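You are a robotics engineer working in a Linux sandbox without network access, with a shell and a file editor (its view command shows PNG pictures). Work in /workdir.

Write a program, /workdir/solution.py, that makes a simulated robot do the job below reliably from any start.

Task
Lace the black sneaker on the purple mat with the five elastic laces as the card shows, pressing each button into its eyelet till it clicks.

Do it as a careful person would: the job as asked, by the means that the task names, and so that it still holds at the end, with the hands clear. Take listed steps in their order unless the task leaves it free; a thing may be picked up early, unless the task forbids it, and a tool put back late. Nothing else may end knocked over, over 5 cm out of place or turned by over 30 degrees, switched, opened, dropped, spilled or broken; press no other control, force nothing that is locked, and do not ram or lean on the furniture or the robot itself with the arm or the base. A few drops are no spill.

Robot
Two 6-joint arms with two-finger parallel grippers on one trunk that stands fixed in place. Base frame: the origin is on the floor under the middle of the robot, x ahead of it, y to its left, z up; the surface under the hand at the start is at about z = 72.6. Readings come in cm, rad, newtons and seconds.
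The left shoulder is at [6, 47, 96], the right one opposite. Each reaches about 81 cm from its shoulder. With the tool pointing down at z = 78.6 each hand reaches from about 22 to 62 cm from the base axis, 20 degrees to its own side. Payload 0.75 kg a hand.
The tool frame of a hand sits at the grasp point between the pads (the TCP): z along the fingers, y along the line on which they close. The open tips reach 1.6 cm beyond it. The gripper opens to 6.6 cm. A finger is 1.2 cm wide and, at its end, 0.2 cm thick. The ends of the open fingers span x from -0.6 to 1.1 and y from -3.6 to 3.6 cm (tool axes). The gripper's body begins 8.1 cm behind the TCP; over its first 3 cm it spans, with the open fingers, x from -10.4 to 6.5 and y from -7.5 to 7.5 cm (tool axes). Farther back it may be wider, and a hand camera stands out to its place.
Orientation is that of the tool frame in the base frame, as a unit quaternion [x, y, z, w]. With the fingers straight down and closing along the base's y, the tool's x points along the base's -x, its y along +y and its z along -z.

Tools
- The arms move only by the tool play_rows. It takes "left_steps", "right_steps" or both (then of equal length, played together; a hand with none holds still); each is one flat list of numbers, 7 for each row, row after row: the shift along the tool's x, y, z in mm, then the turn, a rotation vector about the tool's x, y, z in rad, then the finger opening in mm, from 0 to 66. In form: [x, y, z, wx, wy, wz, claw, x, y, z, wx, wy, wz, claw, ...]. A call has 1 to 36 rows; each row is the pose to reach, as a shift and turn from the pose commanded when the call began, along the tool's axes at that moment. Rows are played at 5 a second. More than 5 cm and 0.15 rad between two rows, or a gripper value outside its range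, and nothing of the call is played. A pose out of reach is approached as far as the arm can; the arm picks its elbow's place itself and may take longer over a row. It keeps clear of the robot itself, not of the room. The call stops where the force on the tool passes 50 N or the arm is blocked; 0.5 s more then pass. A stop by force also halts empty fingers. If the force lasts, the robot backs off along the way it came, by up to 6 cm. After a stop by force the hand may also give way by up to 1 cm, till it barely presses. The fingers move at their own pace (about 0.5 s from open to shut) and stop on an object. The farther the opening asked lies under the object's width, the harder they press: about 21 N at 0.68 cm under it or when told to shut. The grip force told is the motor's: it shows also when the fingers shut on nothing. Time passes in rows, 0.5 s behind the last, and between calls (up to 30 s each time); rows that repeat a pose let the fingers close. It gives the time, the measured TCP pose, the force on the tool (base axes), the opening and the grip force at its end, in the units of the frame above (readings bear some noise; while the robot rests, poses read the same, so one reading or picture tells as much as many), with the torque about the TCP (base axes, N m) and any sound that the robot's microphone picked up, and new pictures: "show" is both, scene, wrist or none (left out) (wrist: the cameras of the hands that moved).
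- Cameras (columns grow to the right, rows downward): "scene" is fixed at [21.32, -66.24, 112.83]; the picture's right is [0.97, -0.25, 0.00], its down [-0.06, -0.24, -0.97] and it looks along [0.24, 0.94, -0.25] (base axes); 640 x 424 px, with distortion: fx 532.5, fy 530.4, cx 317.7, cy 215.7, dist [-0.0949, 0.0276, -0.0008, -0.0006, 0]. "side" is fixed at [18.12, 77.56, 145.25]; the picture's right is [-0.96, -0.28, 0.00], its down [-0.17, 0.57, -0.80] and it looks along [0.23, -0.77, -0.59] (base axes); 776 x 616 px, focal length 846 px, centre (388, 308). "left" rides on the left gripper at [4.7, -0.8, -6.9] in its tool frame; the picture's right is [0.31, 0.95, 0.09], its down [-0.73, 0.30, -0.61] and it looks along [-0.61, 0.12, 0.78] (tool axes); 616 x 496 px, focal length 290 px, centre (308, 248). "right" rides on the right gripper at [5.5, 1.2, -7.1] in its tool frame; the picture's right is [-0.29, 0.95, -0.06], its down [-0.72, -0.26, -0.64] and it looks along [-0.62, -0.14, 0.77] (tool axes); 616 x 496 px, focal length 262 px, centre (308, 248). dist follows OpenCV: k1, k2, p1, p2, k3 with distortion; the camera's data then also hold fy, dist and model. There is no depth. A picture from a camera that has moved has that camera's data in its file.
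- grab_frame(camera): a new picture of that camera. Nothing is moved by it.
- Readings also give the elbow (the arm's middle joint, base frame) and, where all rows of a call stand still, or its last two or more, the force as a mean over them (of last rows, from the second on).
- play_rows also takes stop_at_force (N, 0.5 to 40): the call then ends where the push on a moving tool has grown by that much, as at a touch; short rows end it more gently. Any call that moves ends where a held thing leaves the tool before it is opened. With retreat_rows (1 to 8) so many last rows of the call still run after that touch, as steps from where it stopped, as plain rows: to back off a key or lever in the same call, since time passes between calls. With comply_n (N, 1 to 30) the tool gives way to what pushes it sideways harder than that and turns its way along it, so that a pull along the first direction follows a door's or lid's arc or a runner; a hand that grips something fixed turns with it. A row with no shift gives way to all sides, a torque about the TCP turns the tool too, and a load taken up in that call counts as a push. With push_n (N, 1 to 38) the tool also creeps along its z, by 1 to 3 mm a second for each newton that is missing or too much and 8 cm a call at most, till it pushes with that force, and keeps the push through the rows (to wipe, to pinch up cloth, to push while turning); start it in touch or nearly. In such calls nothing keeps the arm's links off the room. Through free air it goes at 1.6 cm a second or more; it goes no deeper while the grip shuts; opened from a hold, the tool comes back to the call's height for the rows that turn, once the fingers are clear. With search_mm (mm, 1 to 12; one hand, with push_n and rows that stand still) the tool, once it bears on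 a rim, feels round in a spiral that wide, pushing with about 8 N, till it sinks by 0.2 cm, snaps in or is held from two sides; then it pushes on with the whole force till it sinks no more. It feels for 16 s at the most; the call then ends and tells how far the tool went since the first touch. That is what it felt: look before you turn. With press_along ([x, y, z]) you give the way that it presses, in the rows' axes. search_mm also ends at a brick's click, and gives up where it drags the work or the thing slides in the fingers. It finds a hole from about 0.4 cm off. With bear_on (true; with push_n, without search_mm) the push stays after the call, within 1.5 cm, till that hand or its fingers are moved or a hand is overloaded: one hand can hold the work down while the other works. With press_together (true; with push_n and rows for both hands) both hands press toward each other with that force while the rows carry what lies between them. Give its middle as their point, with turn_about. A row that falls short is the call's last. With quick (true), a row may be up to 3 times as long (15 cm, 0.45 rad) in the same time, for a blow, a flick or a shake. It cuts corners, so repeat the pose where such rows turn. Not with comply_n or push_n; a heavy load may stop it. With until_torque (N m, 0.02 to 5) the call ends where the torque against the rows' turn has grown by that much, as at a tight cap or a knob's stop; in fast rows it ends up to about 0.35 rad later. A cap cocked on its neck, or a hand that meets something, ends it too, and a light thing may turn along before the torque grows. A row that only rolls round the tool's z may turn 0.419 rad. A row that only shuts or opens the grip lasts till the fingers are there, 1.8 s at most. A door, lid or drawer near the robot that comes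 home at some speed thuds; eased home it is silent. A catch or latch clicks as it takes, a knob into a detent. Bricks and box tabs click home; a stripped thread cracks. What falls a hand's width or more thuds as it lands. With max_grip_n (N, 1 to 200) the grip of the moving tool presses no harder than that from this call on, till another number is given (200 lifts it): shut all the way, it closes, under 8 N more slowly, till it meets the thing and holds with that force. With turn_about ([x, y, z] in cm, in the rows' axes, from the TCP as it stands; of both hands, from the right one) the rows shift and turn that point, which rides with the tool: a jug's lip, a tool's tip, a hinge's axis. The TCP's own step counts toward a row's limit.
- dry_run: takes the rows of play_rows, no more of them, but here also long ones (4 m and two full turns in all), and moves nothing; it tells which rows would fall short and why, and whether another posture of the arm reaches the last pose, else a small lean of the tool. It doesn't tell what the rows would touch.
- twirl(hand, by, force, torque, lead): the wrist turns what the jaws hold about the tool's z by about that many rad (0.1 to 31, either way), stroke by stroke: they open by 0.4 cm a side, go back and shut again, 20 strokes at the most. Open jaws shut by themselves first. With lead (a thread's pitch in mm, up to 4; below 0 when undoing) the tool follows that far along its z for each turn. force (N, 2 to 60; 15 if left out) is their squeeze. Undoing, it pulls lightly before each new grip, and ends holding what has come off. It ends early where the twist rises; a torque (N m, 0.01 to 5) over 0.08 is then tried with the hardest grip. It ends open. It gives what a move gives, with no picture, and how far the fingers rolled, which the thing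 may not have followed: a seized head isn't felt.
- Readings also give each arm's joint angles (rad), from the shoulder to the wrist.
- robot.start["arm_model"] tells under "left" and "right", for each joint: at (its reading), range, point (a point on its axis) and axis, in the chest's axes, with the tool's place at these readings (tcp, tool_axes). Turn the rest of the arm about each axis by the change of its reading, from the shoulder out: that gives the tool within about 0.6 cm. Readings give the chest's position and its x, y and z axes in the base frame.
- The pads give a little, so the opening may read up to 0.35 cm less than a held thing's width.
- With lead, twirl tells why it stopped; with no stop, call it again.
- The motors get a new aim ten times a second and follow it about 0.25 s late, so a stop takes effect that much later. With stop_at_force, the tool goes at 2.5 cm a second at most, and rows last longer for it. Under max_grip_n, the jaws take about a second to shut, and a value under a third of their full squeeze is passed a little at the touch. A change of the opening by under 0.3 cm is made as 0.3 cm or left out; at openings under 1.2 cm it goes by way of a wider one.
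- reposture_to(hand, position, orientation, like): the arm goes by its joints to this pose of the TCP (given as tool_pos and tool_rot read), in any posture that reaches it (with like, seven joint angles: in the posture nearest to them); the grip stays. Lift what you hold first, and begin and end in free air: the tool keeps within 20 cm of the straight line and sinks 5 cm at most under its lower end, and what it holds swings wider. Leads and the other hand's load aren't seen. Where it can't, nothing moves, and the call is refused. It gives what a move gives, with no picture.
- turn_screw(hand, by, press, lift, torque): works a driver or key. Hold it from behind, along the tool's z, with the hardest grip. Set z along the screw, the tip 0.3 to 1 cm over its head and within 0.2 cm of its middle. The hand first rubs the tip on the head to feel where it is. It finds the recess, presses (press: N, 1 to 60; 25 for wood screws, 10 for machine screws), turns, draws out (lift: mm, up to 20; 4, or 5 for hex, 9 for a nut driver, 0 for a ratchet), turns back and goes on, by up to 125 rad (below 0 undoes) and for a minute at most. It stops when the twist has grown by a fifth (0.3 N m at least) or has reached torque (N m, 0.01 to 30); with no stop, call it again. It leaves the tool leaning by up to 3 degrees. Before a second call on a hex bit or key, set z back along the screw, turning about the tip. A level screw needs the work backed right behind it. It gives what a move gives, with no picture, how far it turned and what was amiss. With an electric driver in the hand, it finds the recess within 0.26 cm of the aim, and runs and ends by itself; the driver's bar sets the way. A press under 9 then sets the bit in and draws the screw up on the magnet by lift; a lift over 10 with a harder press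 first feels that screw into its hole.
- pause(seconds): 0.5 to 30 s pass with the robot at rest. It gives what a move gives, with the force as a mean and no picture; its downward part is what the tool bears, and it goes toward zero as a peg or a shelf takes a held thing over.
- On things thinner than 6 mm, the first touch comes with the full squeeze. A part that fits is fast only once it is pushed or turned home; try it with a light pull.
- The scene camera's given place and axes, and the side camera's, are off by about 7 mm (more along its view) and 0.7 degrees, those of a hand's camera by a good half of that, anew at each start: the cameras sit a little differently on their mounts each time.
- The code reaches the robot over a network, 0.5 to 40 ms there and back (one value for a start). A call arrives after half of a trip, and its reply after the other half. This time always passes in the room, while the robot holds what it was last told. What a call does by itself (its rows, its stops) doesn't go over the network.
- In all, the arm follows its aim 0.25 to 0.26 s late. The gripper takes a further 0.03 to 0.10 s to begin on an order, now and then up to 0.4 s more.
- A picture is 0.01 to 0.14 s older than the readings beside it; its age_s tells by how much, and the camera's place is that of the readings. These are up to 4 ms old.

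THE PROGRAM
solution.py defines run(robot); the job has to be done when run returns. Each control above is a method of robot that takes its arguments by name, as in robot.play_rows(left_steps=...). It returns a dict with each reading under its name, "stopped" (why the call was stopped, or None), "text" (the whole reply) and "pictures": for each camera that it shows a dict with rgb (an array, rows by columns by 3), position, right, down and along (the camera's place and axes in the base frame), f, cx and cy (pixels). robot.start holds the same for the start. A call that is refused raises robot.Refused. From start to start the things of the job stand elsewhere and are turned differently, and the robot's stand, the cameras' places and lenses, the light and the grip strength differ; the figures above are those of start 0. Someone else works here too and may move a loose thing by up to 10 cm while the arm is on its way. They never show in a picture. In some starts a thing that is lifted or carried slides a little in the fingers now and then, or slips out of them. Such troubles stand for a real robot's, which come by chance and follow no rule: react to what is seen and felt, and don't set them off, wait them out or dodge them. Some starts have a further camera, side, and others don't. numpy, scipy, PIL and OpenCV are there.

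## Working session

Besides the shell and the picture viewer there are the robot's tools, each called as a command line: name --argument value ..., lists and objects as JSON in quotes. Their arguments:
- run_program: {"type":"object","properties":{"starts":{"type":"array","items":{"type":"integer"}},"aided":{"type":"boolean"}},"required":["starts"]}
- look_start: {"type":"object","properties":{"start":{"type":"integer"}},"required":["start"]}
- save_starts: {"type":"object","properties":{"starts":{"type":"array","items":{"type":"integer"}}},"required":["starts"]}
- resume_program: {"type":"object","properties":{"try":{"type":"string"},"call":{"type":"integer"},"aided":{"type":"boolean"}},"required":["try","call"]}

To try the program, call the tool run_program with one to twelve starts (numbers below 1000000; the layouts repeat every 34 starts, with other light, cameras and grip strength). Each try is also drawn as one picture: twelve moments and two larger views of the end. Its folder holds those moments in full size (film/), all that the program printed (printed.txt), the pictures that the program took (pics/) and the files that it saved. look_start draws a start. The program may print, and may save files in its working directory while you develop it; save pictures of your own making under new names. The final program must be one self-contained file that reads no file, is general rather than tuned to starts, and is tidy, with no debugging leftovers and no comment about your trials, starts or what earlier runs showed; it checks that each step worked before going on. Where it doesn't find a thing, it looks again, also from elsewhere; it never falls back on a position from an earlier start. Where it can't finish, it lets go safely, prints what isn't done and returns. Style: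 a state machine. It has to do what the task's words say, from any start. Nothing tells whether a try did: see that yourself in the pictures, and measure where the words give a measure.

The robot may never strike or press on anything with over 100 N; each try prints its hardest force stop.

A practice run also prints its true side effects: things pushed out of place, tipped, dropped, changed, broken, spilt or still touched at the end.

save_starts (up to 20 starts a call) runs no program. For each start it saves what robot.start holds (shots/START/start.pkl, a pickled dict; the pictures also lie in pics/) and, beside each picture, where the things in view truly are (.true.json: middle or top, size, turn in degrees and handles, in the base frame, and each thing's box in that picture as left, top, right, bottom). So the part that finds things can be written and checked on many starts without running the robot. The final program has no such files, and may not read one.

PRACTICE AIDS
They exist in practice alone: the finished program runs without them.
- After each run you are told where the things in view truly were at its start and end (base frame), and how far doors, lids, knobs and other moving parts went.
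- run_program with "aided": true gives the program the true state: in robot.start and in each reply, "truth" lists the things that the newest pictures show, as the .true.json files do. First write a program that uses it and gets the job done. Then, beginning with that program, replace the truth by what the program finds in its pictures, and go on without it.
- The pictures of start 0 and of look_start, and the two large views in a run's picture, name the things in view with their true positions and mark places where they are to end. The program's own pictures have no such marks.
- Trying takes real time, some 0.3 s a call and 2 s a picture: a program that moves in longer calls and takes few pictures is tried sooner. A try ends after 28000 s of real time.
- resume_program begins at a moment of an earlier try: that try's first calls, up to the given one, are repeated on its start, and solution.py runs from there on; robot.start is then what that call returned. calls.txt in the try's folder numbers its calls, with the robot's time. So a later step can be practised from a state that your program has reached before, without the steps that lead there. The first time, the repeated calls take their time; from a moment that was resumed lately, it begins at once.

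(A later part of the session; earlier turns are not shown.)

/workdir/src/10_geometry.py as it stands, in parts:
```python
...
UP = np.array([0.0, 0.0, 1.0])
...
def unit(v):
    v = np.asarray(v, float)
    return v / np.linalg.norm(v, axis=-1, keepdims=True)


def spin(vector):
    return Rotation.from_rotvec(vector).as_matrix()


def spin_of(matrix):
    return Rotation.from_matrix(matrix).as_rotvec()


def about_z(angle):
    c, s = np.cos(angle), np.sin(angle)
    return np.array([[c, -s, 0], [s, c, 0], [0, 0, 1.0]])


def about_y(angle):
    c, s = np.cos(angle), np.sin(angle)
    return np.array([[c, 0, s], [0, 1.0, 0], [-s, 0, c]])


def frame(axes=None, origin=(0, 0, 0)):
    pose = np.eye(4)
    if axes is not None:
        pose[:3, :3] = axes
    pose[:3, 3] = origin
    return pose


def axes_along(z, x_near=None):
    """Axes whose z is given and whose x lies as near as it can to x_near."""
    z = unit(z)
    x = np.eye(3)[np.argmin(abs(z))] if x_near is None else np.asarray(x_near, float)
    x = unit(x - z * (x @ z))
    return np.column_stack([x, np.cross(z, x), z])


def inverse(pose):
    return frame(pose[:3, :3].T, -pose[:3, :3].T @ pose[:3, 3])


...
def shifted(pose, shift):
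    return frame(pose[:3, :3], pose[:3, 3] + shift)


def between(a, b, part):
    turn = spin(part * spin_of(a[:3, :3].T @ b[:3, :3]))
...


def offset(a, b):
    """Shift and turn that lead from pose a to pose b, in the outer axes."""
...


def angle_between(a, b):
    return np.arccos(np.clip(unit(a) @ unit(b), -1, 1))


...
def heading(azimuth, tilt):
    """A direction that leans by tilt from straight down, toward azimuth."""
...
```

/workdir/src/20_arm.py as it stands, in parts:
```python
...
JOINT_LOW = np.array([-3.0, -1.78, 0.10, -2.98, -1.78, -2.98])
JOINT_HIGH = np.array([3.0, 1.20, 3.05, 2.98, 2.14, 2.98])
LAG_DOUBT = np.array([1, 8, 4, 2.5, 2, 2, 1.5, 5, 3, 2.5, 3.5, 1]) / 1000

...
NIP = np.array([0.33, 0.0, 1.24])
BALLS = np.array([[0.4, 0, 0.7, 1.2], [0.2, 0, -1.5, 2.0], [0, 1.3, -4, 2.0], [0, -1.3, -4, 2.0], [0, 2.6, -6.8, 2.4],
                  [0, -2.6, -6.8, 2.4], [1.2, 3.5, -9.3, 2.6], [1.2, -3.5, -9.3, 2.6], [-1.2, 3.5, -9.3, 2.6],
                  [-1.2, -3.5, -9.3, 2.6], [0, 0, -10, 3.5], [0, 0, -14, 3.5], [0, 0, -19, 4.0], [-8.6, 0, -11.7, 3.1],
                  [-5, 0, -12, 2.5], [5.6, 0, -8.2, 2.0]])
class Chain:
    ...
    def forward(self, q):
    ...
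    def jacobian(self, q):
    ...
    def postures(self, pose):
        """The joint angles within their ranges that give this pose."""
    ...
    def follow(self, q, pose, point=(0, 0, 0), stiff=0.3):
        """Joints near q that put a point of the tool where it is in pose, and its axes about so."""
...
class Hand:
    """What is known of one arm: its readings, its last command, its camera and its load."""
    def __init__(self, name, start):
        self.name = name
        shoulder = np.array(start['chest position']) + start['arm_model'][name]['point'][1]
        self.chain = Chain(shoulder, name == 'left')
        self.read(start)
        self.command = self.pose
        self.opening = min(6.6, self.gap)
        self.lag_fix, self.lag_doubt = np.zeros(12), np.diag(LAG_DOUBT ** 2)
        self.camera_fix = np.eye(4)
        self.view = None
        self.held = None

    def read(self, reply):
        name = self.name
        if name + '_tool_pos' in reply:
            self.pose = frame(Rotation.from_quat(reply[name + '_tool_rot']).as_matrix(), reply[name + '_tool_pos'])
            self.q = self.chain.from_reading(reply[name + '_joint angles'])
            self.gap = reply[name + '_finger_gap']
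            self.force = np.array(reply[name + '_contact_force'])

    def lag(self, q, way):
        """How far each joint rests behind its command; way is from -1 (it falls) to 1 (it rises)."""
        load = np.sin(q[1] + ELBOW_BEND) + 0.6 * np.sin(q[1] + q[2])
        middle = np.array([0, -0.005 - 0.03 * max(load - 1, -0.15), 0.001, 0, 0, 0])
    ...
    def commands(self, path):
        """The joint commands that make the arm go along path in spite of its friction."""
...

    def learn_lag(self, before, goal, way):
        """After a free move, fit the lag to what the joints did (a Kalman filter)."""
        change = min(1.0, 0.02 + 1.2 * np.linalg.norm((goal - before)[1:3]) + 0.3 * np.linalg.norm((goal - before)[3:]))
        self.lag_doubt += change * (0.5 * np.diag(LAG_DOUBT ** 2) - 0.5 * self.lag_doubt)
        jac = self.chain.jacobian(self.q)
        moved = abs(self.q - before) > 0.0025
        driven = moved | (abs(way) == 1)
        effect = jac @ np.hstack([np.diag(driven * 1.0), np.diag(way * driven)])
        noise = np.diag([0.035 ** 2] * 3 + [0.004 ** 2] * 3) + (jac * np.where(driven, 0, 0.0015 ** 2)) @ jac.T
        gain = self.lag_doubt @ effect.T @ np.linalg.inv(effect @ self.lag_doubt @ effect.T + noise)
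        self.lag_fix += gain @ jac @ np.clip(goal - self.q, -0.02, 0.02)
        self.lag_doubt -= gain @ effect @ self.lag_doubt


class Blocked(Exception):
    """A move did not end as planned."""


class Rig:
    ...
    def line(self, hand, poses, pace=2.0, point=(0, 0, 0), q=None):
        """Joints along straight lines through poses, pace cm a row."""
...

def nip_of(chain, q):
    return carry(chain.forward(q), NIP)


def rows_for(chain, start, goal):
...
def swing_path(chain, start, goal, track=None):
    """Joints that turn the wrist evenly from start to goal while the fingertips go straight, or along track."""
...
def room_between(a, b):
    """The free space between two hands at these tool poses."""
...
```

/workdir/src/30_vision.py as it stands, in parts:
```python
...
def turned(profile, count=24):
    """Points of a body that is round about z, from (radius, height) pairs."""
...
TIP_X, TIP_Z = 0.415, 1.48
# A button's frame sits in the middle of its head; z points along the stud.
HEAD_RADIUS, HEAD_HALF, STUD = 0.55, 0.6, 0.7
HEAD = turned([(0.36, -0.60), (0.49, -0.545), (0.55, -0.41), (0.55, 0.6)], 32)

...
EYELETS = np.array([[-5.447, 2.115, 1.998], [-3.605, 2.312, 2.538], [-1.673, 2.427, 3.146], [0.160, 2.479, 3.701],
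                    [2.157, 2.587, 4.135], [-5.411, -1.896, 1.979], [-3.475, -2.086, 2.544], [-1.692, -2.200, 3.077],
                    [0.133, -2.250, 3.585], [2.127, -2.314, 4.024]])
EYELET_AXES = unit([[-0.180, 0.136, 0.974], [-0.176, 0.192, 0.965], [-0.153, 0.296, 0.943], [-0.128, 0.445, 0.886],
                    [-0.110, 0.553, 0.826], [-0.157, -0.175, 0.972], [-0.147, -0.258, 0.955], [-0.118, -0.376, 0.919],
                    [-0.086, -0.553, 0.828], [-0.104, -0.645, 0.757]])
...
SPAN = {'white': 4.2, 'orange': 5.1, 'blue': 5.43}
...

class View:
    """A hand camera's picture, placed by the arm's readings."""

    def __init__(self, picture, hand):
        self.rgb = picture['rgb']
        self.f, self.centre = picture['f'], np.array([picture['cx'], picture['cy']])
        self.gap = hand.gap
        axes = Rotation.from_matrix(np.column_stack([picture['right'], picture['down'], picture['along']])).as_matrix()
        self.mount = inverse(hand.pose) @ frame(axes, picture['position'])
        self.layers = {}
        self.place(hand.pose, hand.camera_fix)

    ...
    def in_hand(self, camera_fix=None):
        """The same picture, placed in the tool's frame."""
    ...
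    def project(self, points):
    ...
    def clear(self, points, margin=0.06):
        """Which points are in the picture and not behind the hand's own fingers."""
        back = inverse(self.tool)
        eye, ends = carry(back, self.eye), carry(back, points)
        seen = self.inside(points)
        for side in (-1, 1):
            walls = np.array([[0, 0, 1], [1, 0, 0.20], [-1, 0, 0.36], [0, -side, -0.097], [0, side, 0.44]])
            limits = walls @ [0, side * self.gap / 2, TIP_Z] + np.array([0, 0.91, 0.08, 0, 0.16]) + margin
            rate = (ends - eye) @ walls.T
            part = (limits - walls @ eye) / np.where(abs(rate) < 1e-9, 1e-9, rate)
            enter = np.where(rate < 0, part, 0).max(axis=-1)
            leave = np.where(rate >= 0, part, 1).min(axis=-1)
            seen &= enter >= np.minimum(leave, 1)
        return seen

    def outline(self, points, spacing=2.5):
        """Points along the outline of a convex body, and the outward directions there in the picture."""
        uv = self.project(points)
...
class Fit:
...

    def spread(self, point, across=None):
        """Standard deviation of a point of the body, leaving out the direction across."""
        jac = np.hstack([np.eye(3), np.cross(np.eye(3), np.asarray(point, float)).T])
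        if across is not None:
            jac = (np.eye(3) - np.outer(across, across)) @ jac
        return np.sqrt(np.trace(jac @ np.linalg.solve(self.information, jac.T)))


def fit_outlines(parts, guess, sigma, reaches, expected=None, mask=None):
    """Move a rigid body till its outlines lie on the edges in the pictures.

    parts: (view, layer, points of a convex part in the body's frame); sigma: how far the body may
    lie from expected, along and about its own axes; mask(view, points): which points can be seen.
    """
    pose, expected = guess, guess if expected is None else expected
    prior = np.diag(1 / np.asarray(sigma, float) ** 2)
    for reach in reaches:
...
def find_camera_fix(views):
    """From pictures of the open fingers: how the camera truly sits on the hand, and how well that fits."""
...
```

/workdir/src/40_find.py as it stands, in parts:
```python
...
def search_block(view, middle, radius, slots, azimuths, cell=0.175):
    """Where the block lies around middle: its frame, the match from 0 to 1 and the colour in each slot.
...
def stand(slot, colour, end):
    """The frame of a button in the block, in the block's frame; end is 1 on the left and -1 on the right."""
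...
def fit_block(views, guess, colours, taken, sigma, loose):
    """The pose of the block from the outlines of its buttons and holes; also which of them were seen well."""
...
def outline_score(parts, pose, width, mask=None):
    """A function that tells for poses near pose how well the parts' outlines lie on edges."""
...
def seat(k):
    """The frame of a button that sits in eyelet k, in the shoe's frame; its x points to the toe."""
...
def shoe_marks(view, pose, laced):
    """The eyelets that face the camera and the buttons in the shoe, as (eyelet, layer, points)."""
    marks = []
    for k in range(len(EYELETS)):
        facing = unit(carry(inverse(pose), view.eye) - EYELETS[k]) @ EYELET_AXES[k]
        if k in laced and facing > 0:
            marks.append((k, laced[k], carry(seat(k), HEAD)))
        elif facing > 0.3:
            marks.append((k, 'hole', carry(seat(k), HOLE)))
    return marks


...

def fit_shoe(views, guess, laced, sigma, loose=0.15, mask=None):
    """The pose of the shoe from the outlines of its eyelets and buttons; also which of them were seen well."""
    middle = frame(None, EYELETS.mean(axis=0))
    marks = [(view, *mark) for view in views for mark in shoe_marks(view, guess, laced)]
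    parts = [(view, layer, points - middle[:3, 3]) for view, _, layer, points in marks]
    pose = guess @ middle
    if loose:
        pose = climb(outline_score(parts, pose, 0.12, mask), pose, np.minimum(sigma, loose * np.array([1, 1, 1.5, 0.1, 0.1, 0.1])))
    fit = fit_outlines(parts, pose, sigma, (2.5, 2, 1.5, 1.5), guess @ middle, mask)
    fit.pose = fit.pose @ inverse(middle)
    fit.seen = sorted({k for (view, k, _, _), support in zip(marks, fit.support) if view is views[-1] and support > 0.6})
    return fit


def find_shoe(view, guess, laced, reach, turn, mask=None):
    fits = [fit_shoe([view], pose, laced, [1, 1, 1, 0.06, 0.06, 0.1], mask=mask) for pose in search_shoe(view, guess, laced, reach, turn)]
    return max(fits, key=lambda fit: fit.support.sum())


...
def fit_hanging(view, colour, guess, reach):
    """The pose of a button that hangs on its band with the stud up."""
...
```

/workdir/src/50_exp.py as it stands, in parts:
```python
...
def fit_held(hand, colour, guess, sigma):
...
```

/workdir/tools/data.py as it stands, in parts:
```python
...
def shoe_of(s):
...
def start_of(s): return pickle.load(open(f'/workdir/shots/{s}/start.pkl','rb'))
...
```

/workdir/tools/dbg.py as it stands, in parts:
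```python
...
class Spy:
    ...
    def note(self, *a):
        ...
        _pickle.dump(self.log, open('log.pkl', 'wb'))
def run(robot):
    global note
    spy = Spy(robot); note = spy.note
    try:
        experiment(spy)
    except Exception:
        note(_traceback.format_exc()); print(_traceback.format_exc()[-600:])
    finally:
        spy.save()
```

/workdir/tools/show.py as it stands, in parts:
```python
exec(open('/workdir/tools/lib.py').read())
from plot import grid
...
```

View /workdir/view/a.png

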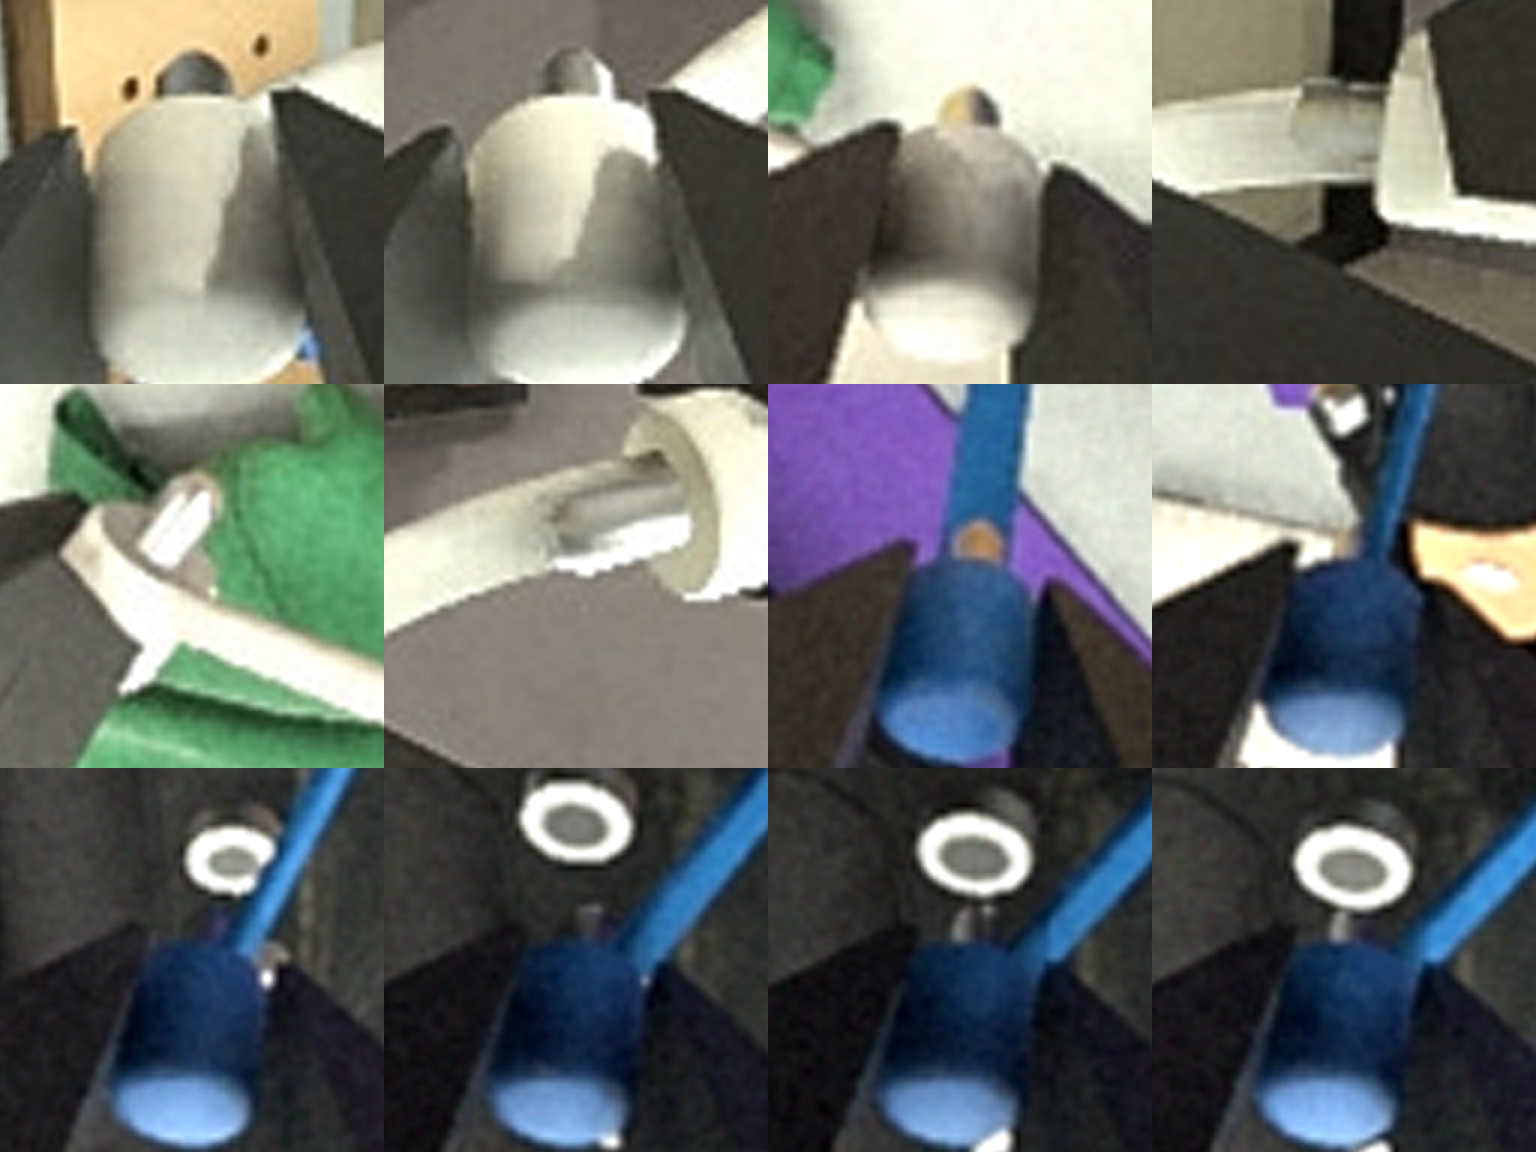

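```bash
cd /workdir && git init -q 2>/dev/null; mkdir -p old && mv src/50_exp.py old/ && python3 - <<'EOF'
s=open('src/20_arm.py').read()
# hands
s=s.replace('''        self.name = name
        shoulder''','''        self.name, self.side = name, 1 if name == 'left' else -1
        shoulder''')
s=s.replace('''        self.view = None
        self.held = None
''','''        self.view = None
        self.held = None
        self.shoe = None
''')
s=s.replace('''            self.force = np.array(reply[name + '_contact_force'])
''','''            self.force = np.array(reply[name + '_contact_force'])

    def holds(self):
        return self.opening == 0 and 0.7 < self.gap < 1.5
''')
s=s.replace('''    def learn_lag(''','''    def jacobian_at(self, point):
        jac = self.chain.jacobian(self.q)
        jac[:3] += np.cross(jac[3:].T, self.pose[:3, :3] @ np.asarray(point, float)).T
        return jac

    def step(self, shift, point, turn=(0, 0, 0)):
        """The joint step for a small shift of a point of the tool, mostly by the joints that stick least."""
        weight = np.array([1, 1, 1, 3, 3, 3.0])
        a = np.vstack([weight[:, None] * self.jacobian_at(point), np.diag([2, 3, 3, 1, 1, 1.0])])
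        return np.linalg.lstsq(a, np.r_[weight * np.r_[shift, turn], np.zeros(6)], rcond=None)[0]

    def flex(self, force, point):
        """How far the commands must lie beyond the joints for a point of the tool to press with this force."""
        return self.jacobian_at(point)[:3].T @ force / STIFFNESS

    def learn_lag(''')
s=s.replace("LAG_DOUBT = np","STIFFNESS = np.array([260, 245, 300, 100, 110, 60]) * 100.0\nLAG_DOUBT = np")
a=s.index('class Blocked'); b=s.index('def nip_of')
s=s[:a]+'''class Setback(Exception):
    """A step did not end as planned."""


class Rig:
    """Both arms, moved along paths of joint angles."""

    def __init__(self, robot):
        self.robot = robot
        self.left, self.right = Hand('left', robot.start), Hand('right', robot.start)
        self.hands = (self.left, self.right)
        self.clicks = 0
        self.take(robot.start)

    def other(self, hand):
        return self.right if hand is self.left else self.left

    def take(self, reply):
        self.clicks += any(word in str(reply.get('heard')) for word in ('snap', 'click'))
        for hand in self.hands:
            hand.read(reply)
            picture = (reply.get('pictures') or {}).get(hand.name)
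            if picture is not None:
                hand.view = View(picture, hand)
        return reply

    def look(self, hand):
        self.take(self.robot.grab_frame(camera=hand.name))
        return hand.view

    def play(self, poses, look):
        """One call: commanded poses, row by row, for each hand in poses."""
        steps, before = {}, {hand: hand.q for hand in poses}
        for hand, rows in poses.items():
            rows = [inverse(hand.command) @ pose for pose in rows]
            steps[hand.name + '_steps'] = [float(x) for p in rows for x in (*10 * p[:3, 3], *spin_of(p[:3, :3]), 10 * hand.opening)]
        reply = self.take(self.robot.play_rows(**steps, show='wrist' if look else 'none'))
        for hand, rows in poses.items():
            way = np.sign(hand.q - before[hand])
            hand.command = hand.chain.forward(hand.q + hand.lag(hand.q, way)) if reply['stopped'] else rows[-1]
        if reply['stopped']:
            raise Setback(f'a move was stopped ({reply["stopped"]})')

    def move(self, paths, rest=1, look=False, free=True, flex=0.0):
        """Take the hands along their paths, which are equally long. free: they touch nothing."""
        before = {hand: hand.q for hand in paths}
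        rows, ways = {}, {}
        for hand, path in paths.items():
            commands, ways[hand] = hand.commands(path)
            rows[hand] = [hand.command] + [hand.chain.forward(q + flex) for q in commands]
        fine = {hand: [] for hand in paths}
        for k in range(len(next(iter(paths.values())))):
            gaps = np.array([offset(r[k], r[k + 1]) for r in rows.values()])
            parts = 1 + int(max(np.linalg.norm(gaps[:, :3], axis=1).max() / 4.5, np.linalg.norm(gaps[:, 3:], axis=1).max() / 0.14))
            for hand, r in rows.items():
                fine[hand] += [between(r[k], r[k + 1], (i + 1) / parts) for i in range(parts)]
        for r in fine.values():
            r += [r[-1]] * rest
        count = len(next(iter(fine.values())))
        for first in range(0, count, 36):
            self.play({hand: r[first:first + 36] for hand, r in fine.items()}, look and first + 36 >= count)
        for hand, path in paths.items():
            if free:
                hand.learn_lag(before[hand], path[-1], ways[hand])

    def go(self, hand, *poses, pace=2.0, **options):
        """Go along straight lines through poses, pace cm a row."""
        q, here, path = hand.q, hand.pose, []
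        for pose in poses:
            gap = offset(here, pose)
            count = 1 + int(max(np.linalg.norm(gap[:3]) / pace, np.linalg.norm(gap[3:]) / 0.1))
            for k in range(count):
                q = hand.chain.follow(q, between(here, pose, (k + 1) / count), NIP)
                path.append(q)
            here = pose
        self.move({hand: path}, **options)

    def swing(self, hand, goal, **options):
        """Go to a posture by the joints, with the fingertips on a straight line."""
        self.move({hand: swing_path(hand.chain, hand.q, goal)}, **options)

    def swing_both(self, goals, **options):
        """Both hands go to their postures; the distance between their fingertips changes evenly."""
        count = max(rows_for(hand.chain, hand.q, goals[hand]) for hand in self.hands)
        part = np.linspace(0, 1, count + 1)[1:, None]
        (a0, a1), (b0, b1) = [(nip_of(hand.chain, hand.q), nip_of(hand.chain, goals[hand])) for hand in self.hands]
        middle = ((1 - part) * (a0 + b0) + part * (a1 + b1)) / 2
        span = (1 - part) * np.linalg.norm(a0 - b0) + part * np.linalg.norm(a1 - b1)
        half = span / 2 * unit((1 - part) * unit(a0 - b0) + part * unit(a1 - b1))
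        self.move({hand: swing_path(hand.chain, hand.q, goals[hand], track)
                   for hand, track in zip(self.hands, (middle + half, middle - half))}, **options)

    def nudge(self, hand, goal, point=NIP, **options):
        """A short exact move that puts a point of the tool where it is at the tool pose goal."""
        shift = carry(goal, point) - carry(hand.pose, point)
        step = hand.step(shift, point, offset(hand.pose, goal)[3:])
        count = 1 + int(np.linalg.norm(shift) / 0.6)
        self.move({hand: [hand.q + step * (k + 1) / count for k in range(count)]}, **options)

    def grip(self, hand, opening, look=False):
        """Open or shut the fingers, with the joints unstrained so that they stay where they are."""
        hand.opening = opening
        self.move({hand: [hand.q]}, rest=4, look=look, free=False)


'''+s[b:]
open('src/20_arm.py','w').write(s)

s=open('src/30_vision.py').read()
s=s.replace('''HEAD_RADIUS, HEAD_HALF, STUD = 0.55, 0.6, 0.7
''','''HEAD_RADIUS, HEAD_HALF, STUD_LENGTH = 0.55, 0.6, 0.7
STUD_END = np.array([0, 0, HEAD_HALF + STUD_LENGTH])
STUD = turned([(0.21, 0.6), (0.21, 1.17), (0.11, 1.3)], 16)
''')
s=s.replace('''        self.layers = {}
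''','''        self.layers, self.screens = {}, []
''')
s=s.replace('''        """Which points are in the picture and not behind the hand's own fingers."""''','''        """Which points are in the picture and not behind the hand's own fingers or the screens (balls in the tool frame)."""''')
s=s.replace('''            seen &= enter >= np.minimum(leave, 1)
        return seen
''','''            seen &= enter >= np.minimum(leave, 1)
        for middle, radius in self.screens:
            seen &= ~behind(eye, ends, middle, radius)
        return seen
''')
s=s.replace('''class View:''','''def behind(eye, points, middle, radius):
    """Which points a ball hides from the eye."""
    along = unit(points - eye) @ (middle - eye)
    return (along > 0) & (along < np.linalg.norm(points - eye, axis=-1)) & (np.sum((middle - eye) ** 2) - along ** 2 < radius ** 2)


class View:''')
a=s.index('    def spread('); b=s.index('def fit_outlines')
s=s[:a].rstrip()+'\n\n\n'+s[b:]
open('src/30_vision.py','w').write(s)

s=open('src/40_find.py').read()
s=s.replace('''    marks = []
    for k in range(len(EYELETS)):
        facing = unit(carry(inverse(pose), view.eye) - EYELETS[k]) @ EYELET_AXES[k]
        if k in laced''','''    marks, eye = [], carry(inverse(pose), view.eye)
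    for k in range(len(EYELETS)):
        facing = unit(eye - EYELETS[k]) @ EYELET_AXES[k]
        if k not in laced and any(behind(eye, EYELETS[k], seat(n)[:3, 3], 0.7) for n in laced):
            continue
        if k in laced''')
s=s.replace(", loose=0.15, mask=None):",", loose=0.15):").replace("outline_score(parts, pose, 0.12, mask)","outline_score(parts, pose, 0.12)").replace("guess @ middle, mask)","guess @ middle)")
s=s.replace("def find_shoe(view, guess, laced, reach, turn, mask=None)","def find_shoe(view, guess, laced, reach, turn)").replace(", mask=mask) for pose",") for pose")
s=s.replace('''support > 0.6})
''','''support > 0.6})
    fit.missed = sorted({k for (_, k, _, _), support, count in zip(marks, fit.support, fit.counts) if count >= 10 and support < 0.35})
''')
s+='''def fit_held(view, colour, guess, slide):
    """The pose in the tool frame of a button between the fingers, which may have slid so far from guess."""
    view = view.in_hand()
    view.gap, view.screens = 2 * HEAD_RADIUS, []
    parts = [(view, 'any' if colour == 'white' else colour, HEAD)]
    across = unit(np.cross(guess[:3, 3] - view.eye, [0, 1, 0]))
    shifts = np.arange(-slide, slide + 0.001, 0.03)
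    poses = np.array([shifted(guess, shift * across) for shift in shifts])
    pose = poses[np.argmax(outline_score(parts, guess, 0.07)(poses) - 0.12 * abs(shifts))]
    head = cv2.convexHull(view.project(carry(pose, 1.12 * HEAD)).astype(np.float32))

    def in_sight(view, points):
        seen = view.clear(points)
        if np.linalg.norm(carry(inverse(pose), points)[:, :2], axis=1).mean() < 0.38:
            seen &= [cv2.pointPolygonTest(head, (float(u), float(v)), False) < 0 for u, v in view.project(points)]
        return seen

    return fit_outlines(parts + [(view, 'any', STUD)], pose, [0.06, 0.06, 0.06, 0.01, 0.06, 0.01], (2.5, 2, 1.5, 1.5), mask=in_sight)


'''
open('src/40_find.py','w').write(s)
EOF
cat > src/50_postures.py <<'EOF'
# ---------------------------------------------------------------- choosing postures

def grip_frame(lean):
    """Where a button is to sit in the tool frame when its stud leans by this angle toward the camera."""
    axes = about_y(lean)
    return frame(axes, np.array([TIP_X, 0, TIP_Z]) - (HEAD_HALF - 0.17 - 0.5 * np.sin(lean)) * axes[:, 2])


def lifted(button, height):
    return button @ frame(None, [0, 0, -height])


def strain(q):
    """How near a posture is to a stretched arm, a straight wrist or the end of a joint."""
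    near = [(0.85 - q[2]) / 0.1, (0.65 - q[4]) / 0.15, *(0.12 - np.minimum(q - JOINT_LOW, JOINT_HIGH - q)) / 0.06]
    return np.sum(np.maximum(near, 0) ** 2)


def best_posture(hand, choices):
    """Among (cost, tool pose, label), the one with the least cost and strain, as (total, joints, label)."""
    found = [(cost + strain(q), q, label) for cost, pose, label in choices for q in hand.chain.postures(pose) if q[4] > 0]
    if not found:
        raise Setback(f'the {hand.name} hand cannot reach the place')
    return min(found, key=lambda f: f[0])


def leaned(pose, most):
    """Choices of tool poses that lean by up to so much about the fingertips."""
    nip = frame(None, NIP)
    ticks = np.linspace(-most, most, 5)
    return [((a * a + b * b) / 0.1 ** 2, pose @ nip @ frame(spin([a, b, 0])) @ inverse(nip), None) for a in ticks for b in ticks]


def posture_near(hand, pose, most=0.3):
    return best_posture(hand, leaned(pose, most))[1]


def pointing(place, azimuth, tilt, camera_side):
    return frame(axes_along(heading(azimuth, tilt), camera_side), place) @ frame(None, -NIP)


def stance(hand, place, inward, tilt, camera_side=(-1, 0.3, -0.5)):
    """The posture with the fingertips at place, pointing inward by so much from ahead; y counts toward the hand's own side."""
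    mirror = np.array([1, hand.side, 1])
    return posture_near(hand, pointing(mirror * place, -hand.side * inward, tilt, mirror * camera_side))


def finger_room(tool, points, gap):
    """The free space between these points and the fingers."""
    x, y, z = carry(inverse(tool), points).T
    back = TIP_Z - z
    return np.max([-back, x - 0.91 - 0.2 * back, (-0.08 - 0.36 * back - x) / 1.06, (abs(y) - gap / 2 - 0.16 - 0.44 * back) / 1.09], axis=0).min()


def shoe_room(tool, shoe):
    """The free space between a hand's body and the shoe, the table, or what stands behind the heel."""
    x, y, z = carry(inverse(shoe) @ tool, BALLS[2:, :3]).T
    off_shoe = np.hypot(np.maximum(abs(y) - 3.5, 0), np.maximum(z - np.minimum(5, 3.8 + 0.3 * x), 0))
    return (np.min([off_shoe, z + 1.5, 16 - x], axis=0) - BALLS[2:, 3]).min()


def lack(room, wanted, scale):
    return (max(wanted - room, 0) / scale) ** 2


def seat_for(hand, held, shoe, k, laced):
    """How a hand best puts its button into eyelet k: the cost, and the button's pose in the shoe's frame."""
    heads = np.vstack([carry(shoe @ seat(n), HEAD[::2]) for n in laced]) if laced else None
    choices = []
    for yaw, tilt in itertools.product(np.arange(-0.6, 1.21, 0.15), (0, 0.06, 0.12, 0.18, -0.08)):
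        pose = seat(k) @ frame(about_z(hand.side * yaw) @ about_y(-tilt), STUD_END) @ frame(None, -STUD_END)
        tool = shoe @ pose @ inverse(held)
        cost = (yaw / 0.7) ** 2 + (tilt / 0.07) ** 2 + (lack(finger_room(tool, heads, 1.5), 0.45, 0.12) if laced else 0)
        choices.append((cost, shoe @ lifted(pose, 1.0) @ inverse(held), pose))
    cost, _, pose = best_posture(hand, choices)
    return cost, pose


def waiting_pose(hand, k, colour, partner, button):
    """Where a hand waits beside eyelet k, clear of the partner's tool that holds the other button; all in the shoe's frame."""
    choices = []
    for out, ahead, up in itertools.product((-0.4, 0.4, 1.2), (-1.2, 0, 1.2), (2.6, 3.4)):
        place = EYELETS[k] + [ahead, hand.side * out, up + 0.3 * ahead]
        stretch = lack(SPAN[colour] - np.linalg.norm(place - button[:3, 3]), 0, 0.9) + (3.4 - up) / 2
        for inward, tilt, roll in itertools.product(np.arange(1.2, 2.3, 0.25), (0.6, 0.8, 1.0, 1.2), (-0.5, 0, 0.5)):
            tool = pointing(place, -hand.side * inward, tilt, [-1, 0, roll])
            cost = (stretch + lack(room_between(tool, partner), 2.5, 0.5) + lack(shoe_room(tool, np.eye(4)), 1.5, 0.5)
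                    + tilt ** 2 + roll ** 2)
            choices.append((cost, hand.shoe @ tool, tool))
    return best_posture(hand, sorted(choices, key=lambda c: c[0])[:300])[2]


EOF
cat > src/60_job.py <<'EOF'
# ---------------------------------------------------------------- the job

# The card's pattern as (colour, left eyelet, right eyelet), from the heel down, so that the free eyelets stay in sight.
LACING = [('blue', 4, 8), ('blue', 3, 9), ('orange', 2, 6), ('orange', 1, 7), ('white', 0, 5)]

MEETING = np.array([39.0, 0.0, 113.0])
CATCH_LEAN = 0.38
WIDE = 6.6


class Job:
    """The state machine. Each state is a method that returns the next one."""

    def __init__(self, robot):
        self.rig = Rig(robot)
        self.left, self.right = self.rig.hands
        self.block, self.colours, self.taken = None, None, []
        self.laced = {}
        self.colour, self.eyelet = None, {}

    def run(self):
        state = self.survey
        while state:
            note('STATE', state.__name__)
            state = state()

    # -- states

    def survey(self):
        rig, left, right = self.rig, self.left, self.right
        views = {hand: [hand.view] for hand in rig.hands}
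        rig.swing_both({left: stance(left, [40, 20, 99], 1.57, 0.2, [0, 1, 0]), right: stance(right, [41, 16, 98], 1.57, 0.1, [0, 1, 0])}, look=True)
        overview = {hand: hand.view for hand in rig.hands}
        for hand in rig.hands:
            views[hand].append(hand.view)
            for place in ([36, 30, 98], [38, 48, 92], [42, 34, 88], None):
                hand.camera_fix, support = find_camera_fix(views[hand])
                note('camera', hand.name, carry(inverse(hand.camera_fix), NIP) - NIP, support)
                if support > 0.8 or place is None:
                    break
                rig.swing(hand, stance(hand, place, 0.5, 0.1), look=True)
                views[hand].append(hand.view)
            overview[hand].place(overview[hand].tool, hand.camera_fix)
        pose, score, self.colours = search_block(overview[left], np.array([43, 10, 74.6]), 22, [list(SPAN)] * 5, np.arange(-1.5, 1.55, 0.1))
        fit = fit_block([overview[left]], pose, self.colours, [], [1, 1, 1.5, 0.06, 0.06, 0.1], 0.6)
        self.block = level(fit.pose)
        note('block', score, self.colours, fit.pose[:3, 3], fit.support)
        fit = find_shoe(overview[right], frame(None, [43, -6, 78]), {}, 14, 0.7)
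        left.shoe = right.shoe = level(fit.pose)
        note('shoe', fit.pose[:3, 3], fit.seen)
        self.park(right)
        return self.choose

    def choose(self):
        for colour, a, b in LACING:
            if a not in self.laced or b not in self.laced:
                self.colour, self.eyelet = colour, {self.left: a, self.right: b}
                return self.pick
        return self.finish

    def pick(self):
        rig, hand, colour = self.rig, self.left, self.colour
        slot = next(k for k, c in enumerate(self.colours) if c == colour and k not in self.taken)
        button, grip = self.plan_pick(slot)

        def tool(height):
            return self.block @ lifted(button, height) @ inverse(grip)

        hand.opening = WIDE
        rig.swing(hand, posture_near(hand, tool(8)), look=True)
        self.find_block()
        hand.opening = 2.6
        rig.go(hand, tool(3), look=True)
        for height in (1.3, 0.4, 0, 0, 0):
            self.track_block()
            note('pick', height, carry(inverse(tool(0)) @ hand.pose, NIP) - NIP, hand.q)
            if miss(hand, tool(0)) < 0.12:
                break
            rig.nudge(hand, tool(height), look=True)
        rig.grip(hand, 0.0, look=True)
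        self.track_block()
        hand.held = squared(inverse(hand.pose) @ self.block @ button)
        note('picked', hand.gap, hand.held[:3, 3] - grip[:3, 3], np.degrees(spin_of(hand.held[:3, :3])))
        self.track_held(hand, 0.1)
        across, up = -2 * button[1, 3] * self.block[:3, 1], self.block[:3, 2]
        rig.go(hand, *[shifted(hand.pose, a * across + b * up) for a, b in ((0, 1.3), (0.3, 2.8), (0.8, 4.2), (0.8, 7))], pace=1.0)
        self.taken.append(slot)
        return self.hand_over

    def hand_over(self):
        rig = self.rig
        giver = self.left if self.left.holds() else self.right
        taker, grip = rig.other(giver), grip_frame(CATCH_LEAN)
        drop = 0.92 * SPAN[self.colour] * UP
        place = carry(giver.pose, NIP)
        rig.swing(giver, stance(giver, [min(place[0], 45), giver.side * place[1] + 3, max(place[2], 95)], 1.0, 0.6))
        rig.swing(giver, stance(giver, MEETING + drop, 1.1, 0.9, -UP))
        button = frame(axes_along(UP, [0.17, taker.side, 0]), carry(giver.pose, NIP) - drop)

        def tool(distance):
            return button @ inverse(shifted(grip, distance * np.array([0.3, 0, 0.95])))

        taker.opening = WIDE
        rig.swing(taker, posture_near(taker, tool(5), 0.1), look=True)
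        taker.opening, reach = 2.4, 2.5
        for distance in (2.0, 0.7, 0, 0, 0, None):
            fit = fit_hanging(taker.view, self.colour, button, reach)
            note('hang', fit.pose[:3, 3] - button[:3, 3], carry(inverse(taker.pose), fit.pose[:3, 3]) - grip[:3, 3], fit.support, fit.counts)
            button, reach = frame(button[:3, :3], fit.pose[:3, 3]), 0.5
            if distance is None or miss(taker, tool(0)) < 0.13:
                break
            rig.nudge(taker, tool(distance), look=True)
        rig.grip(taker, 0.0, look=True)
        taker.held = squared(inverse(taker.pose) @ button)
        note('caught', taker.gap, taker.held[:3, 3] - grip[:3, 3], np.degrees(spin_of(taker.held[:3, :3])))
        self.track_held(taker, 0.4)
        rig.swing_both({giver: stance(giver, [38, 1.3, 112], 1.1, 0.7), taker: stance(taker, [39, 1.7, 109.3], 2.0, 1.5)})
        rig.swing_both({hand: stance(hand, [37, 2.2, 103], 1.35, 0.7) for hand in rig.hands}, look=True)
        for hand in rig.hands:
            self.track_held(hand, 0.4)
        return self.carry

    def carry(self):
        rig, left, right = self.rig, self.left, self.right
        for height in (6.5 - 0.5 * EYELETS[self.eyelet[left], 2], 2.2):
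            self.seat = seat_for(left, left.held, left.shoe, self.eyelet[left], self.laced)[1]
            wait = waiting_pose(right, self.eyelet[right], self.colour, self.seat @ inverse(left.held), self.seat)
            rig.swing_both({left: posture_near(left, shifted(left.shoe @ lifted(self.seat, 2.2) @ inverse(left.held), (height - 2.2) * UP), 0.3 if height > 3 else 0.05),
                            right: posture_near(right, shifted(right.shoe @ wait, (height - 2.2) * UP), 0.05)}, look=True)
            note('carry', left.q, right.q, room_between(left.pose, right.pose))
            for hand in rig.hands:
                if height > 3:
                    self.find_shoe(hand)
                else:
                    self.track_shoe(hand, 0.4)
        self.hand = left
        return self.press

    def press(self):
        rig, hand = self.rig, self.hand
        k = self.eyelet[hand]

        def tool(height):
            return hand.shoe @ lifted(self.seat, height) @ inverse(hand.held)

        def look(tag):
            self.track_held(hand, 0.3)
            self.track_shoe(hand, 0.25)
            tip = carry(inverse(hand.shoe @ seat(k)) @ hand.pose @ hand.held, STUD_END) - STUD_END
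            note(tag, k, 'tip', tip, 'F', hand.force, truth_near(hand))
            return tip

        clicks = rig.clicks
        for attempt in range(3):
            self.track_held(hand, 0.4)
            for height in (1.4, 1.0, 0.95, 0.9):
                rig.nudge(hand, tool(height), carry(hand.held, STUD_END), look=True)
                tip = look(f'aim{height}')
                if height < 1.2 and np.hypot(*tip[:2]) < 0.12:
                    break
            rig.nudge(hand, tool(0.4), carry(hand.held, STUD_END), look=True, free=False)
            tip = look('enter')
            axis, point = (hand.shoe @ seat(k))[:3, 2], carry(hand.held, STUD_END)
            for force in (4, 8, 12, 16, 20):
                goal = hand.q + hand.step(0.3 * axis, point)
                rig.move({hand: [goal]}, look=True, free=False, flex=hand.flex(force * unit(axis - UP), point))
                tip = look(f'push{force}')
                if rig.clicks > clicks:
                    break
            if rig.clicks > clicks:
                note('CLICK', k, attempt, force)
                break
            rig.nudge(hand, tool(1.8), carry(hand.held, STUD_END), look=True, free=False)
            look('back')
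        else:
            raise Setback('no click')
        self.laced[k] = self.colour
        rig.move({hand: [hand.q]}, free=False)
        rig.grip(hand, 2.0)
        hand.held = None
        rig.go(hand, shifted(hand.pose, -2.5 * axis), pace=1.0, look=True)
        self.track_shoe(hand, 0.4)
        rig.go(hand, hand.pose @ frame(None, [0, 0, -6]))
        self.park(hand)
        other = rig.other(hand)
        if other.holds():
            self.hand = other
            return self.turn_in
        return self.choose

    def turn_in(self):
        rig, hand = self.rig, self.hand
        self.seat = seat_for(hand, hand.held, hand.shoe, self.eyelet[hand], self.laced)[1]
        rig.swing(hand, posture_near(hand, hand.shoe @ lifted(self.seat, 2.6) @ inverse(hand.held), 0.05), look=True)
        note('turned', hand.q)
        self.find_shoe(hand, 2)
        return self.press

    def finish(self):
        for hand in self.rig.hands:
            self.park(hand)

    # -- helpers

    def park(self, hand):
        self.rig.swing(hand, stance(hand, [35, 24, 100], 0.8, 0.4))

    def plan_pick(self, slot):
        """The button's pose in the block's frame, turned as the hand best takes it, and its pose in the fingers."""
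        hand, choices = self.left, []
        for lean in (0.38, 0.5, 0.62):
            grip = grip_frame(lean)
            try:
                later = seat_for(hand, grip, hand.shoe, self.eyelet[hand], self.laced)[0]
            except Setback:
                later = 100
            for yaw in np.arange(0, 2 * np.pi, 0.2):
                button = stand(slot, self.colour, 1) @ frame(about_z(yaw))
                tool = self.block @ lifted(button, 1.5) @ inverse(grip)
                away = angle_between((self.block @ button)[:2, 0], (hand.chain.shoulder - tool[:3, 3])[:2])
                choices.append((later + ((lean - 0.38) / 0.15) ** 2 + away ** 2 + (self.block @ button)[0, 0], tool, (button, grip)))
        return best_posture(hand, choices)[2]

    def find_block(self):
        view = self.left.view
        slots = [[None if k in self.taken else c] for k, c in enumerate(self.colours)]
        pose, score, _ = search_block(view, self.block[:3, 3], 5, slots, azimuth_of(self.block) + np.arange(-0.2, 0.21, 0.1))
        fits = [fit_block([view], guess, self.colours, self.taken, [1, 1, 1.5, 0.06, 0.06, 0.1], 0.6) for guess in (pose, self.block)]
        fit = max(fits, key=lambda f: f.support.sum())
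        note('find block', score, fit.pose[:3, 3] - self.block[:3, 3], np.degrees(spin_of(fit.pose[:3, :3])), fit.support)
        self.block = fit.pose

    def track_block(self):
        fit = fit_block([self.left.view], self.block, self.colours, self.taken, [0.3, 0.3, 0.3, 0.015, 0.015, 0.02], 0.25)
        note('  block', fit.pose[:3, 3] - self.block[:3, 3], fit.support)
        self.block = fit.pose

    def screen(self, hand):
        """Tell the hand's picture what hides the shoe: its own button and the other hand."""
        other = self.rig.other(hand)
        middles = carry(inverse(hand.pose) @ other.pose, BALLS[:, :3])
        hand.view.screens = list(zip(middles, 0.8 * BALLS[:, 3]))
        if hand.held is not None:
            hand.view.screens += [(carry(hand.held, [0, 0, z]), radius) for z, radius in ((0, 0.82), (1.1, 0.27))]
        return hand.view

    def find_shoe(self, hand, reach=4):
        fit = find_shoe(self.screen(hand), hand.shoe, self.laced, reach, 0.2)
        note('find shoe', hand.name, offset(hand.shoe, fit.pose), fit.seen, fit.missed)
        hand.shoe = fit.pose

    def track_shoe(self, hand, loose):
        fit = fit_shoe([self.screen(hand)], hand.shoe, self.laced, [loose] * 3 + [0.02] * 3, loose)
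        note('  shoe', hand.name, offset(hand.shoe @ seat(self.eyelet[hand]), fit.pose @ seat(self.eyelet[hand])), fit.seen, fit.missed)
        hand.shoe = fit.pose

    def track_held(self, hand, slide):
        fit = fit_held(hand.view, self.colour, hand.held, slide)
        note('  held', hand.name, hand.gap, fit.pose[:3, 3], np.degrees(spin_of(fit.pose[:3, :3]))[1], carry(fit.pose, STUD_END), fit.support)
        if fit.support[0] > 0.5:
            hand.held = fit.pose


def miss(hand, tool):
    return np.linalg.norm(carry(tool, NIP) - carry(hand.pose, NIP))


def azimuth_of(pose):
    return np.arctan2(pose[1, 0], pose[0, 0])


def level(pose):
    return frame(about_z(azimuth_of(pose)), pose[:3, 3])


def squared(held):
    """The pose that a button takes when the pads shut on it."""
    return frame(about_y(np.arctan2(held[0, 2], held[2, 2])), held[:3, 3] * [1, 0, 1])


def run(robot):
    Job(robot).run()
EOF
python3 - <<'EOF'
s=open('/workdir/tools/dbg.py').read()
s=s.replace('''def run(robot):
    global note
    spy = Spy(robot); note = spy.note
''','''def truth_near(hand):
    B = [t for t in (SPY.truth or []) if 'button' in t['name']]
    if not B: return ''
    t = min(B, key=lambda t: np.linalg.norm(np.array(t['centre']) - carry(hand.pose, NIP)))
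    return t['centre'], t['tilt']
experiment = run
def run(robot):
    global note, SPY
    SPY = spy = Spy(robot); note = spy.note
''')
open('/workdir/tools/dbg.py','w').write(s)
s=open('/workdir/tools/lib.py').read().replace('[1-5]','[1-9]')+"note=lambda *a:None\n"
open('/workdir/tools/lib.py','w').write(s)
EOF
sed -i 's/\[1-5\]/[1-9]/' tools/mk.sh
cat > tools/t_plan.py <<'EOF'
exec(open('/workdir/tools/show.py').read())
for s in (2,1,4,9,29,0):
    st=start_of(s); L,R=Hand('left',st),Hand('right',st); S=frame(*shoe_of(s)); L.shoe=R.shoe=S; laced={}
    print(s,S[:3,3],np.degrees(azimuth_of(S)))
    for c,a,b in LACING:
        t=time.time(); res=[]
        for lean in (0.38,0.5,0.62):
            try: cost,p=seat_for(L,grip_frame(lean),S,a,laced); res.append((cost+((lean-0.38)/0.15)**2,lean,p))
            except Setback: pass
        cost,lean,p=min(res,key=lambda r:r[0]); TL=p@inverse(grip_frame(lean))
        w=waiting_pose(R,b,c,TL,p); laced[a]=c
        c2,p2=seat_for(R,grip_frame(0.38),S,b,laced); TR=p2@inverse(grip_frame(0.38))
        fr=finger_room(TR,np.vstack([carry(seat(n),HEAD) for n in laced]),1.0); laced[b]=c
        with np.printoptions(precision=1): print(' ',lean,round(cost,1),np.degrees(spin_of((inverse(seat(a))@p)[:3,:3]))[1:],posture_near(L,S@TL,0.01)[2:],'wait',posture_near(R,S@w,0.01)[2:],np.array([room_between(w,TL),shoe_room(w,np.eye(4)),np.linalg.norm(carry(w,NIP)-p[:3,3])]),'R',round(c2,1),np.degrees(spin_of((inverse(seat(b))@p2)[:3,:3]))[1:],posture_near(R,S@TR,0.01)[2:],round(fr,2),round(time.time()-t,1))
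EOF
python3 tools/t_plan.py
```

```text
2 [ 41.8 -15.8  77.7] -3.000000000000031
  0.38 0.1 [-0.  -8.6] [ 0.8  0.3  0.6 -1.5] wait [ 1.9  0.8  0.7 -0.1] [3.2 3.5 5.5] R 1.5 [ -0. -43.] [ 2.3  2.2  0.6 -2.2] 3.6 0.2
  0.38 0.0 [-0.  0.] [ 0.8  0.4  0.7 -1.4] wait [ 1.9  0.8  0.7 -0.1] [3.3 3.9 5.5] R 1.4 [ -0.  -17.2] [ 2.3  2.4  0.5 -1.9] 0.42 0.2
  0.38 0.2 [-0.  17.2] [ 0.8  0.4  0.7 -1.1] wait [ 1.9  0.8  0.8 -0.1] [2.5 4.9 5. ] R 0.9 [ 0.  34.4] [ 2.  -0.7  0.6  2.2] 2.02 0.2
  0.38 0.4 [ 0.  25.8] [ 0.9  0.4  0.8 -0.9] wait [ 2.   0.9  0.8 -0.1] [2.7 4.9 5.2] R 6.0 [ 4.5 25.8] [ 2.1 -0.4  0.3  1.7] 0.42 0.2
  0.38 0.5 [ 0.  25.8] [ 0.8  0.5  0.8 -1. ] wait [ 2.   0.9  0.7 -0.2] [2.2 4.1 4.6] R 0.4 [-0.  25.8] [ 2.  -0.8  0.6  2.2] 0.83 0.2
1 [41.  -5.9 77.5] -5.999999999999998
  0.38 0.9 [  0.  -34.4] [ 1.3  0.2  0.6 -1.7] wait [1.6 0.7 0.8 0.2] [2.9 1.7 5.5] R 3.3 [ -3.2 -51.6] [ 2.1  2.6  0.5 -2.5] 3.89 0.2
  0.38 0.5 [ -0.  -25.8] [ 1.3  0.4  0.6 -1.7] wait [1.6 0.7 0.8 0.2] [2.9 2.1 5.5] R 4.1 [ -0.  -25.8] [ 2.1  2.8  0.4 -2.2] 0.34 0.2
  0.38 0.1 [ 0.  -8.6] [ 1.4  0.5  0.6 -1.6] wait [1.8 0.8 0.7 0.2] [2.7 5.2 5.7] R 0.2 [ 0.  17.2] [ 1.8 -0.7  0.7  2.1] 2.53 0.2
  0.38 0.0 [0. 0.] [ 1.4  0.6  0.7 -1.5] wait [1.5 0.7 1.1 0.3] [2.3 3.1 5.2] R 1.9 [ 0.  17.2] [ 1.8 -0.7  0.5  2.1] 0.35 0.2
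  0.38 0.0 [0. 0.] [ 1.4  0.7  0.7 -1.6] wait [1.7 0.8 0.8 0.2] [2.1 4.1 4.9] R 0.0 [ 0. -0.] [ 1.8 -0.8  0.6  1.9] 0.99 0.2
4 [42.4  1.8 78.7] 9.0
  0.5 1.4 [  0.  -34.4] [ 1.5  0.6  0.6 -2.3] wait [1.  0.6 1.1 0.3] [2.7 1.7 5.5] R 1.5 [-0.  34.4] [ 1.5 -0.   0.5  1.5] 4.01 0.2
  0.38 0.5 [ -0.  -25.8] [ 1.6  0.6  0.6 -2.1] wait [1.2 0.6 0.9 0.3] [2.9 3.9 5.5] R 3.9 [  4.4 -34.4] [ 1.6  1.5  0.5 -1.2] 0.39 0.2
  0.38 0.0 [ 0.  -8.6] [ 1.6  0.7  0.7 -1.9] wait [1.3 0.7 1.  0.2] [2.7 5.2 5.7] R 0.2 [ 0.  17.2] [ 1.5 -0.5  0.6  1.6] 2.53 0.2
  0.38 0.0 [0. 0.] [ 1.6  0.7  0.7 -1.8] wait [1.1 0.6 1.2 0.3] [2.3 4.4 5.2] R 1.5 [ 0.  17.2] [ 1.5 -0.4  0.5  1.5] 0.35 0.2
  0.38 0.0 [0. 0.] [ 1.5  0.7  0.8 -1.8] wait [1.3 0.7 1.1 0.2] [2.1 4.1 4.9] R 0.0 [-0.   8.6] [ 1.5 -0.6  0.6  1.6] 0.98 0.2Traceback (most recent call last):
  File "/workdir/tools/t_plan.py", line 3, in <module>
    st=start_of(s); L,R=Hand('left',st),Hand('right',st); S=frame(*shoe_of(s)); L.shoe=R.shoe=S; laced={}
                                                            ~~~~~^^^^^^^^^^^^^
TypeError: __main__.frame() argument after * must be an iterable, not NoneType
```

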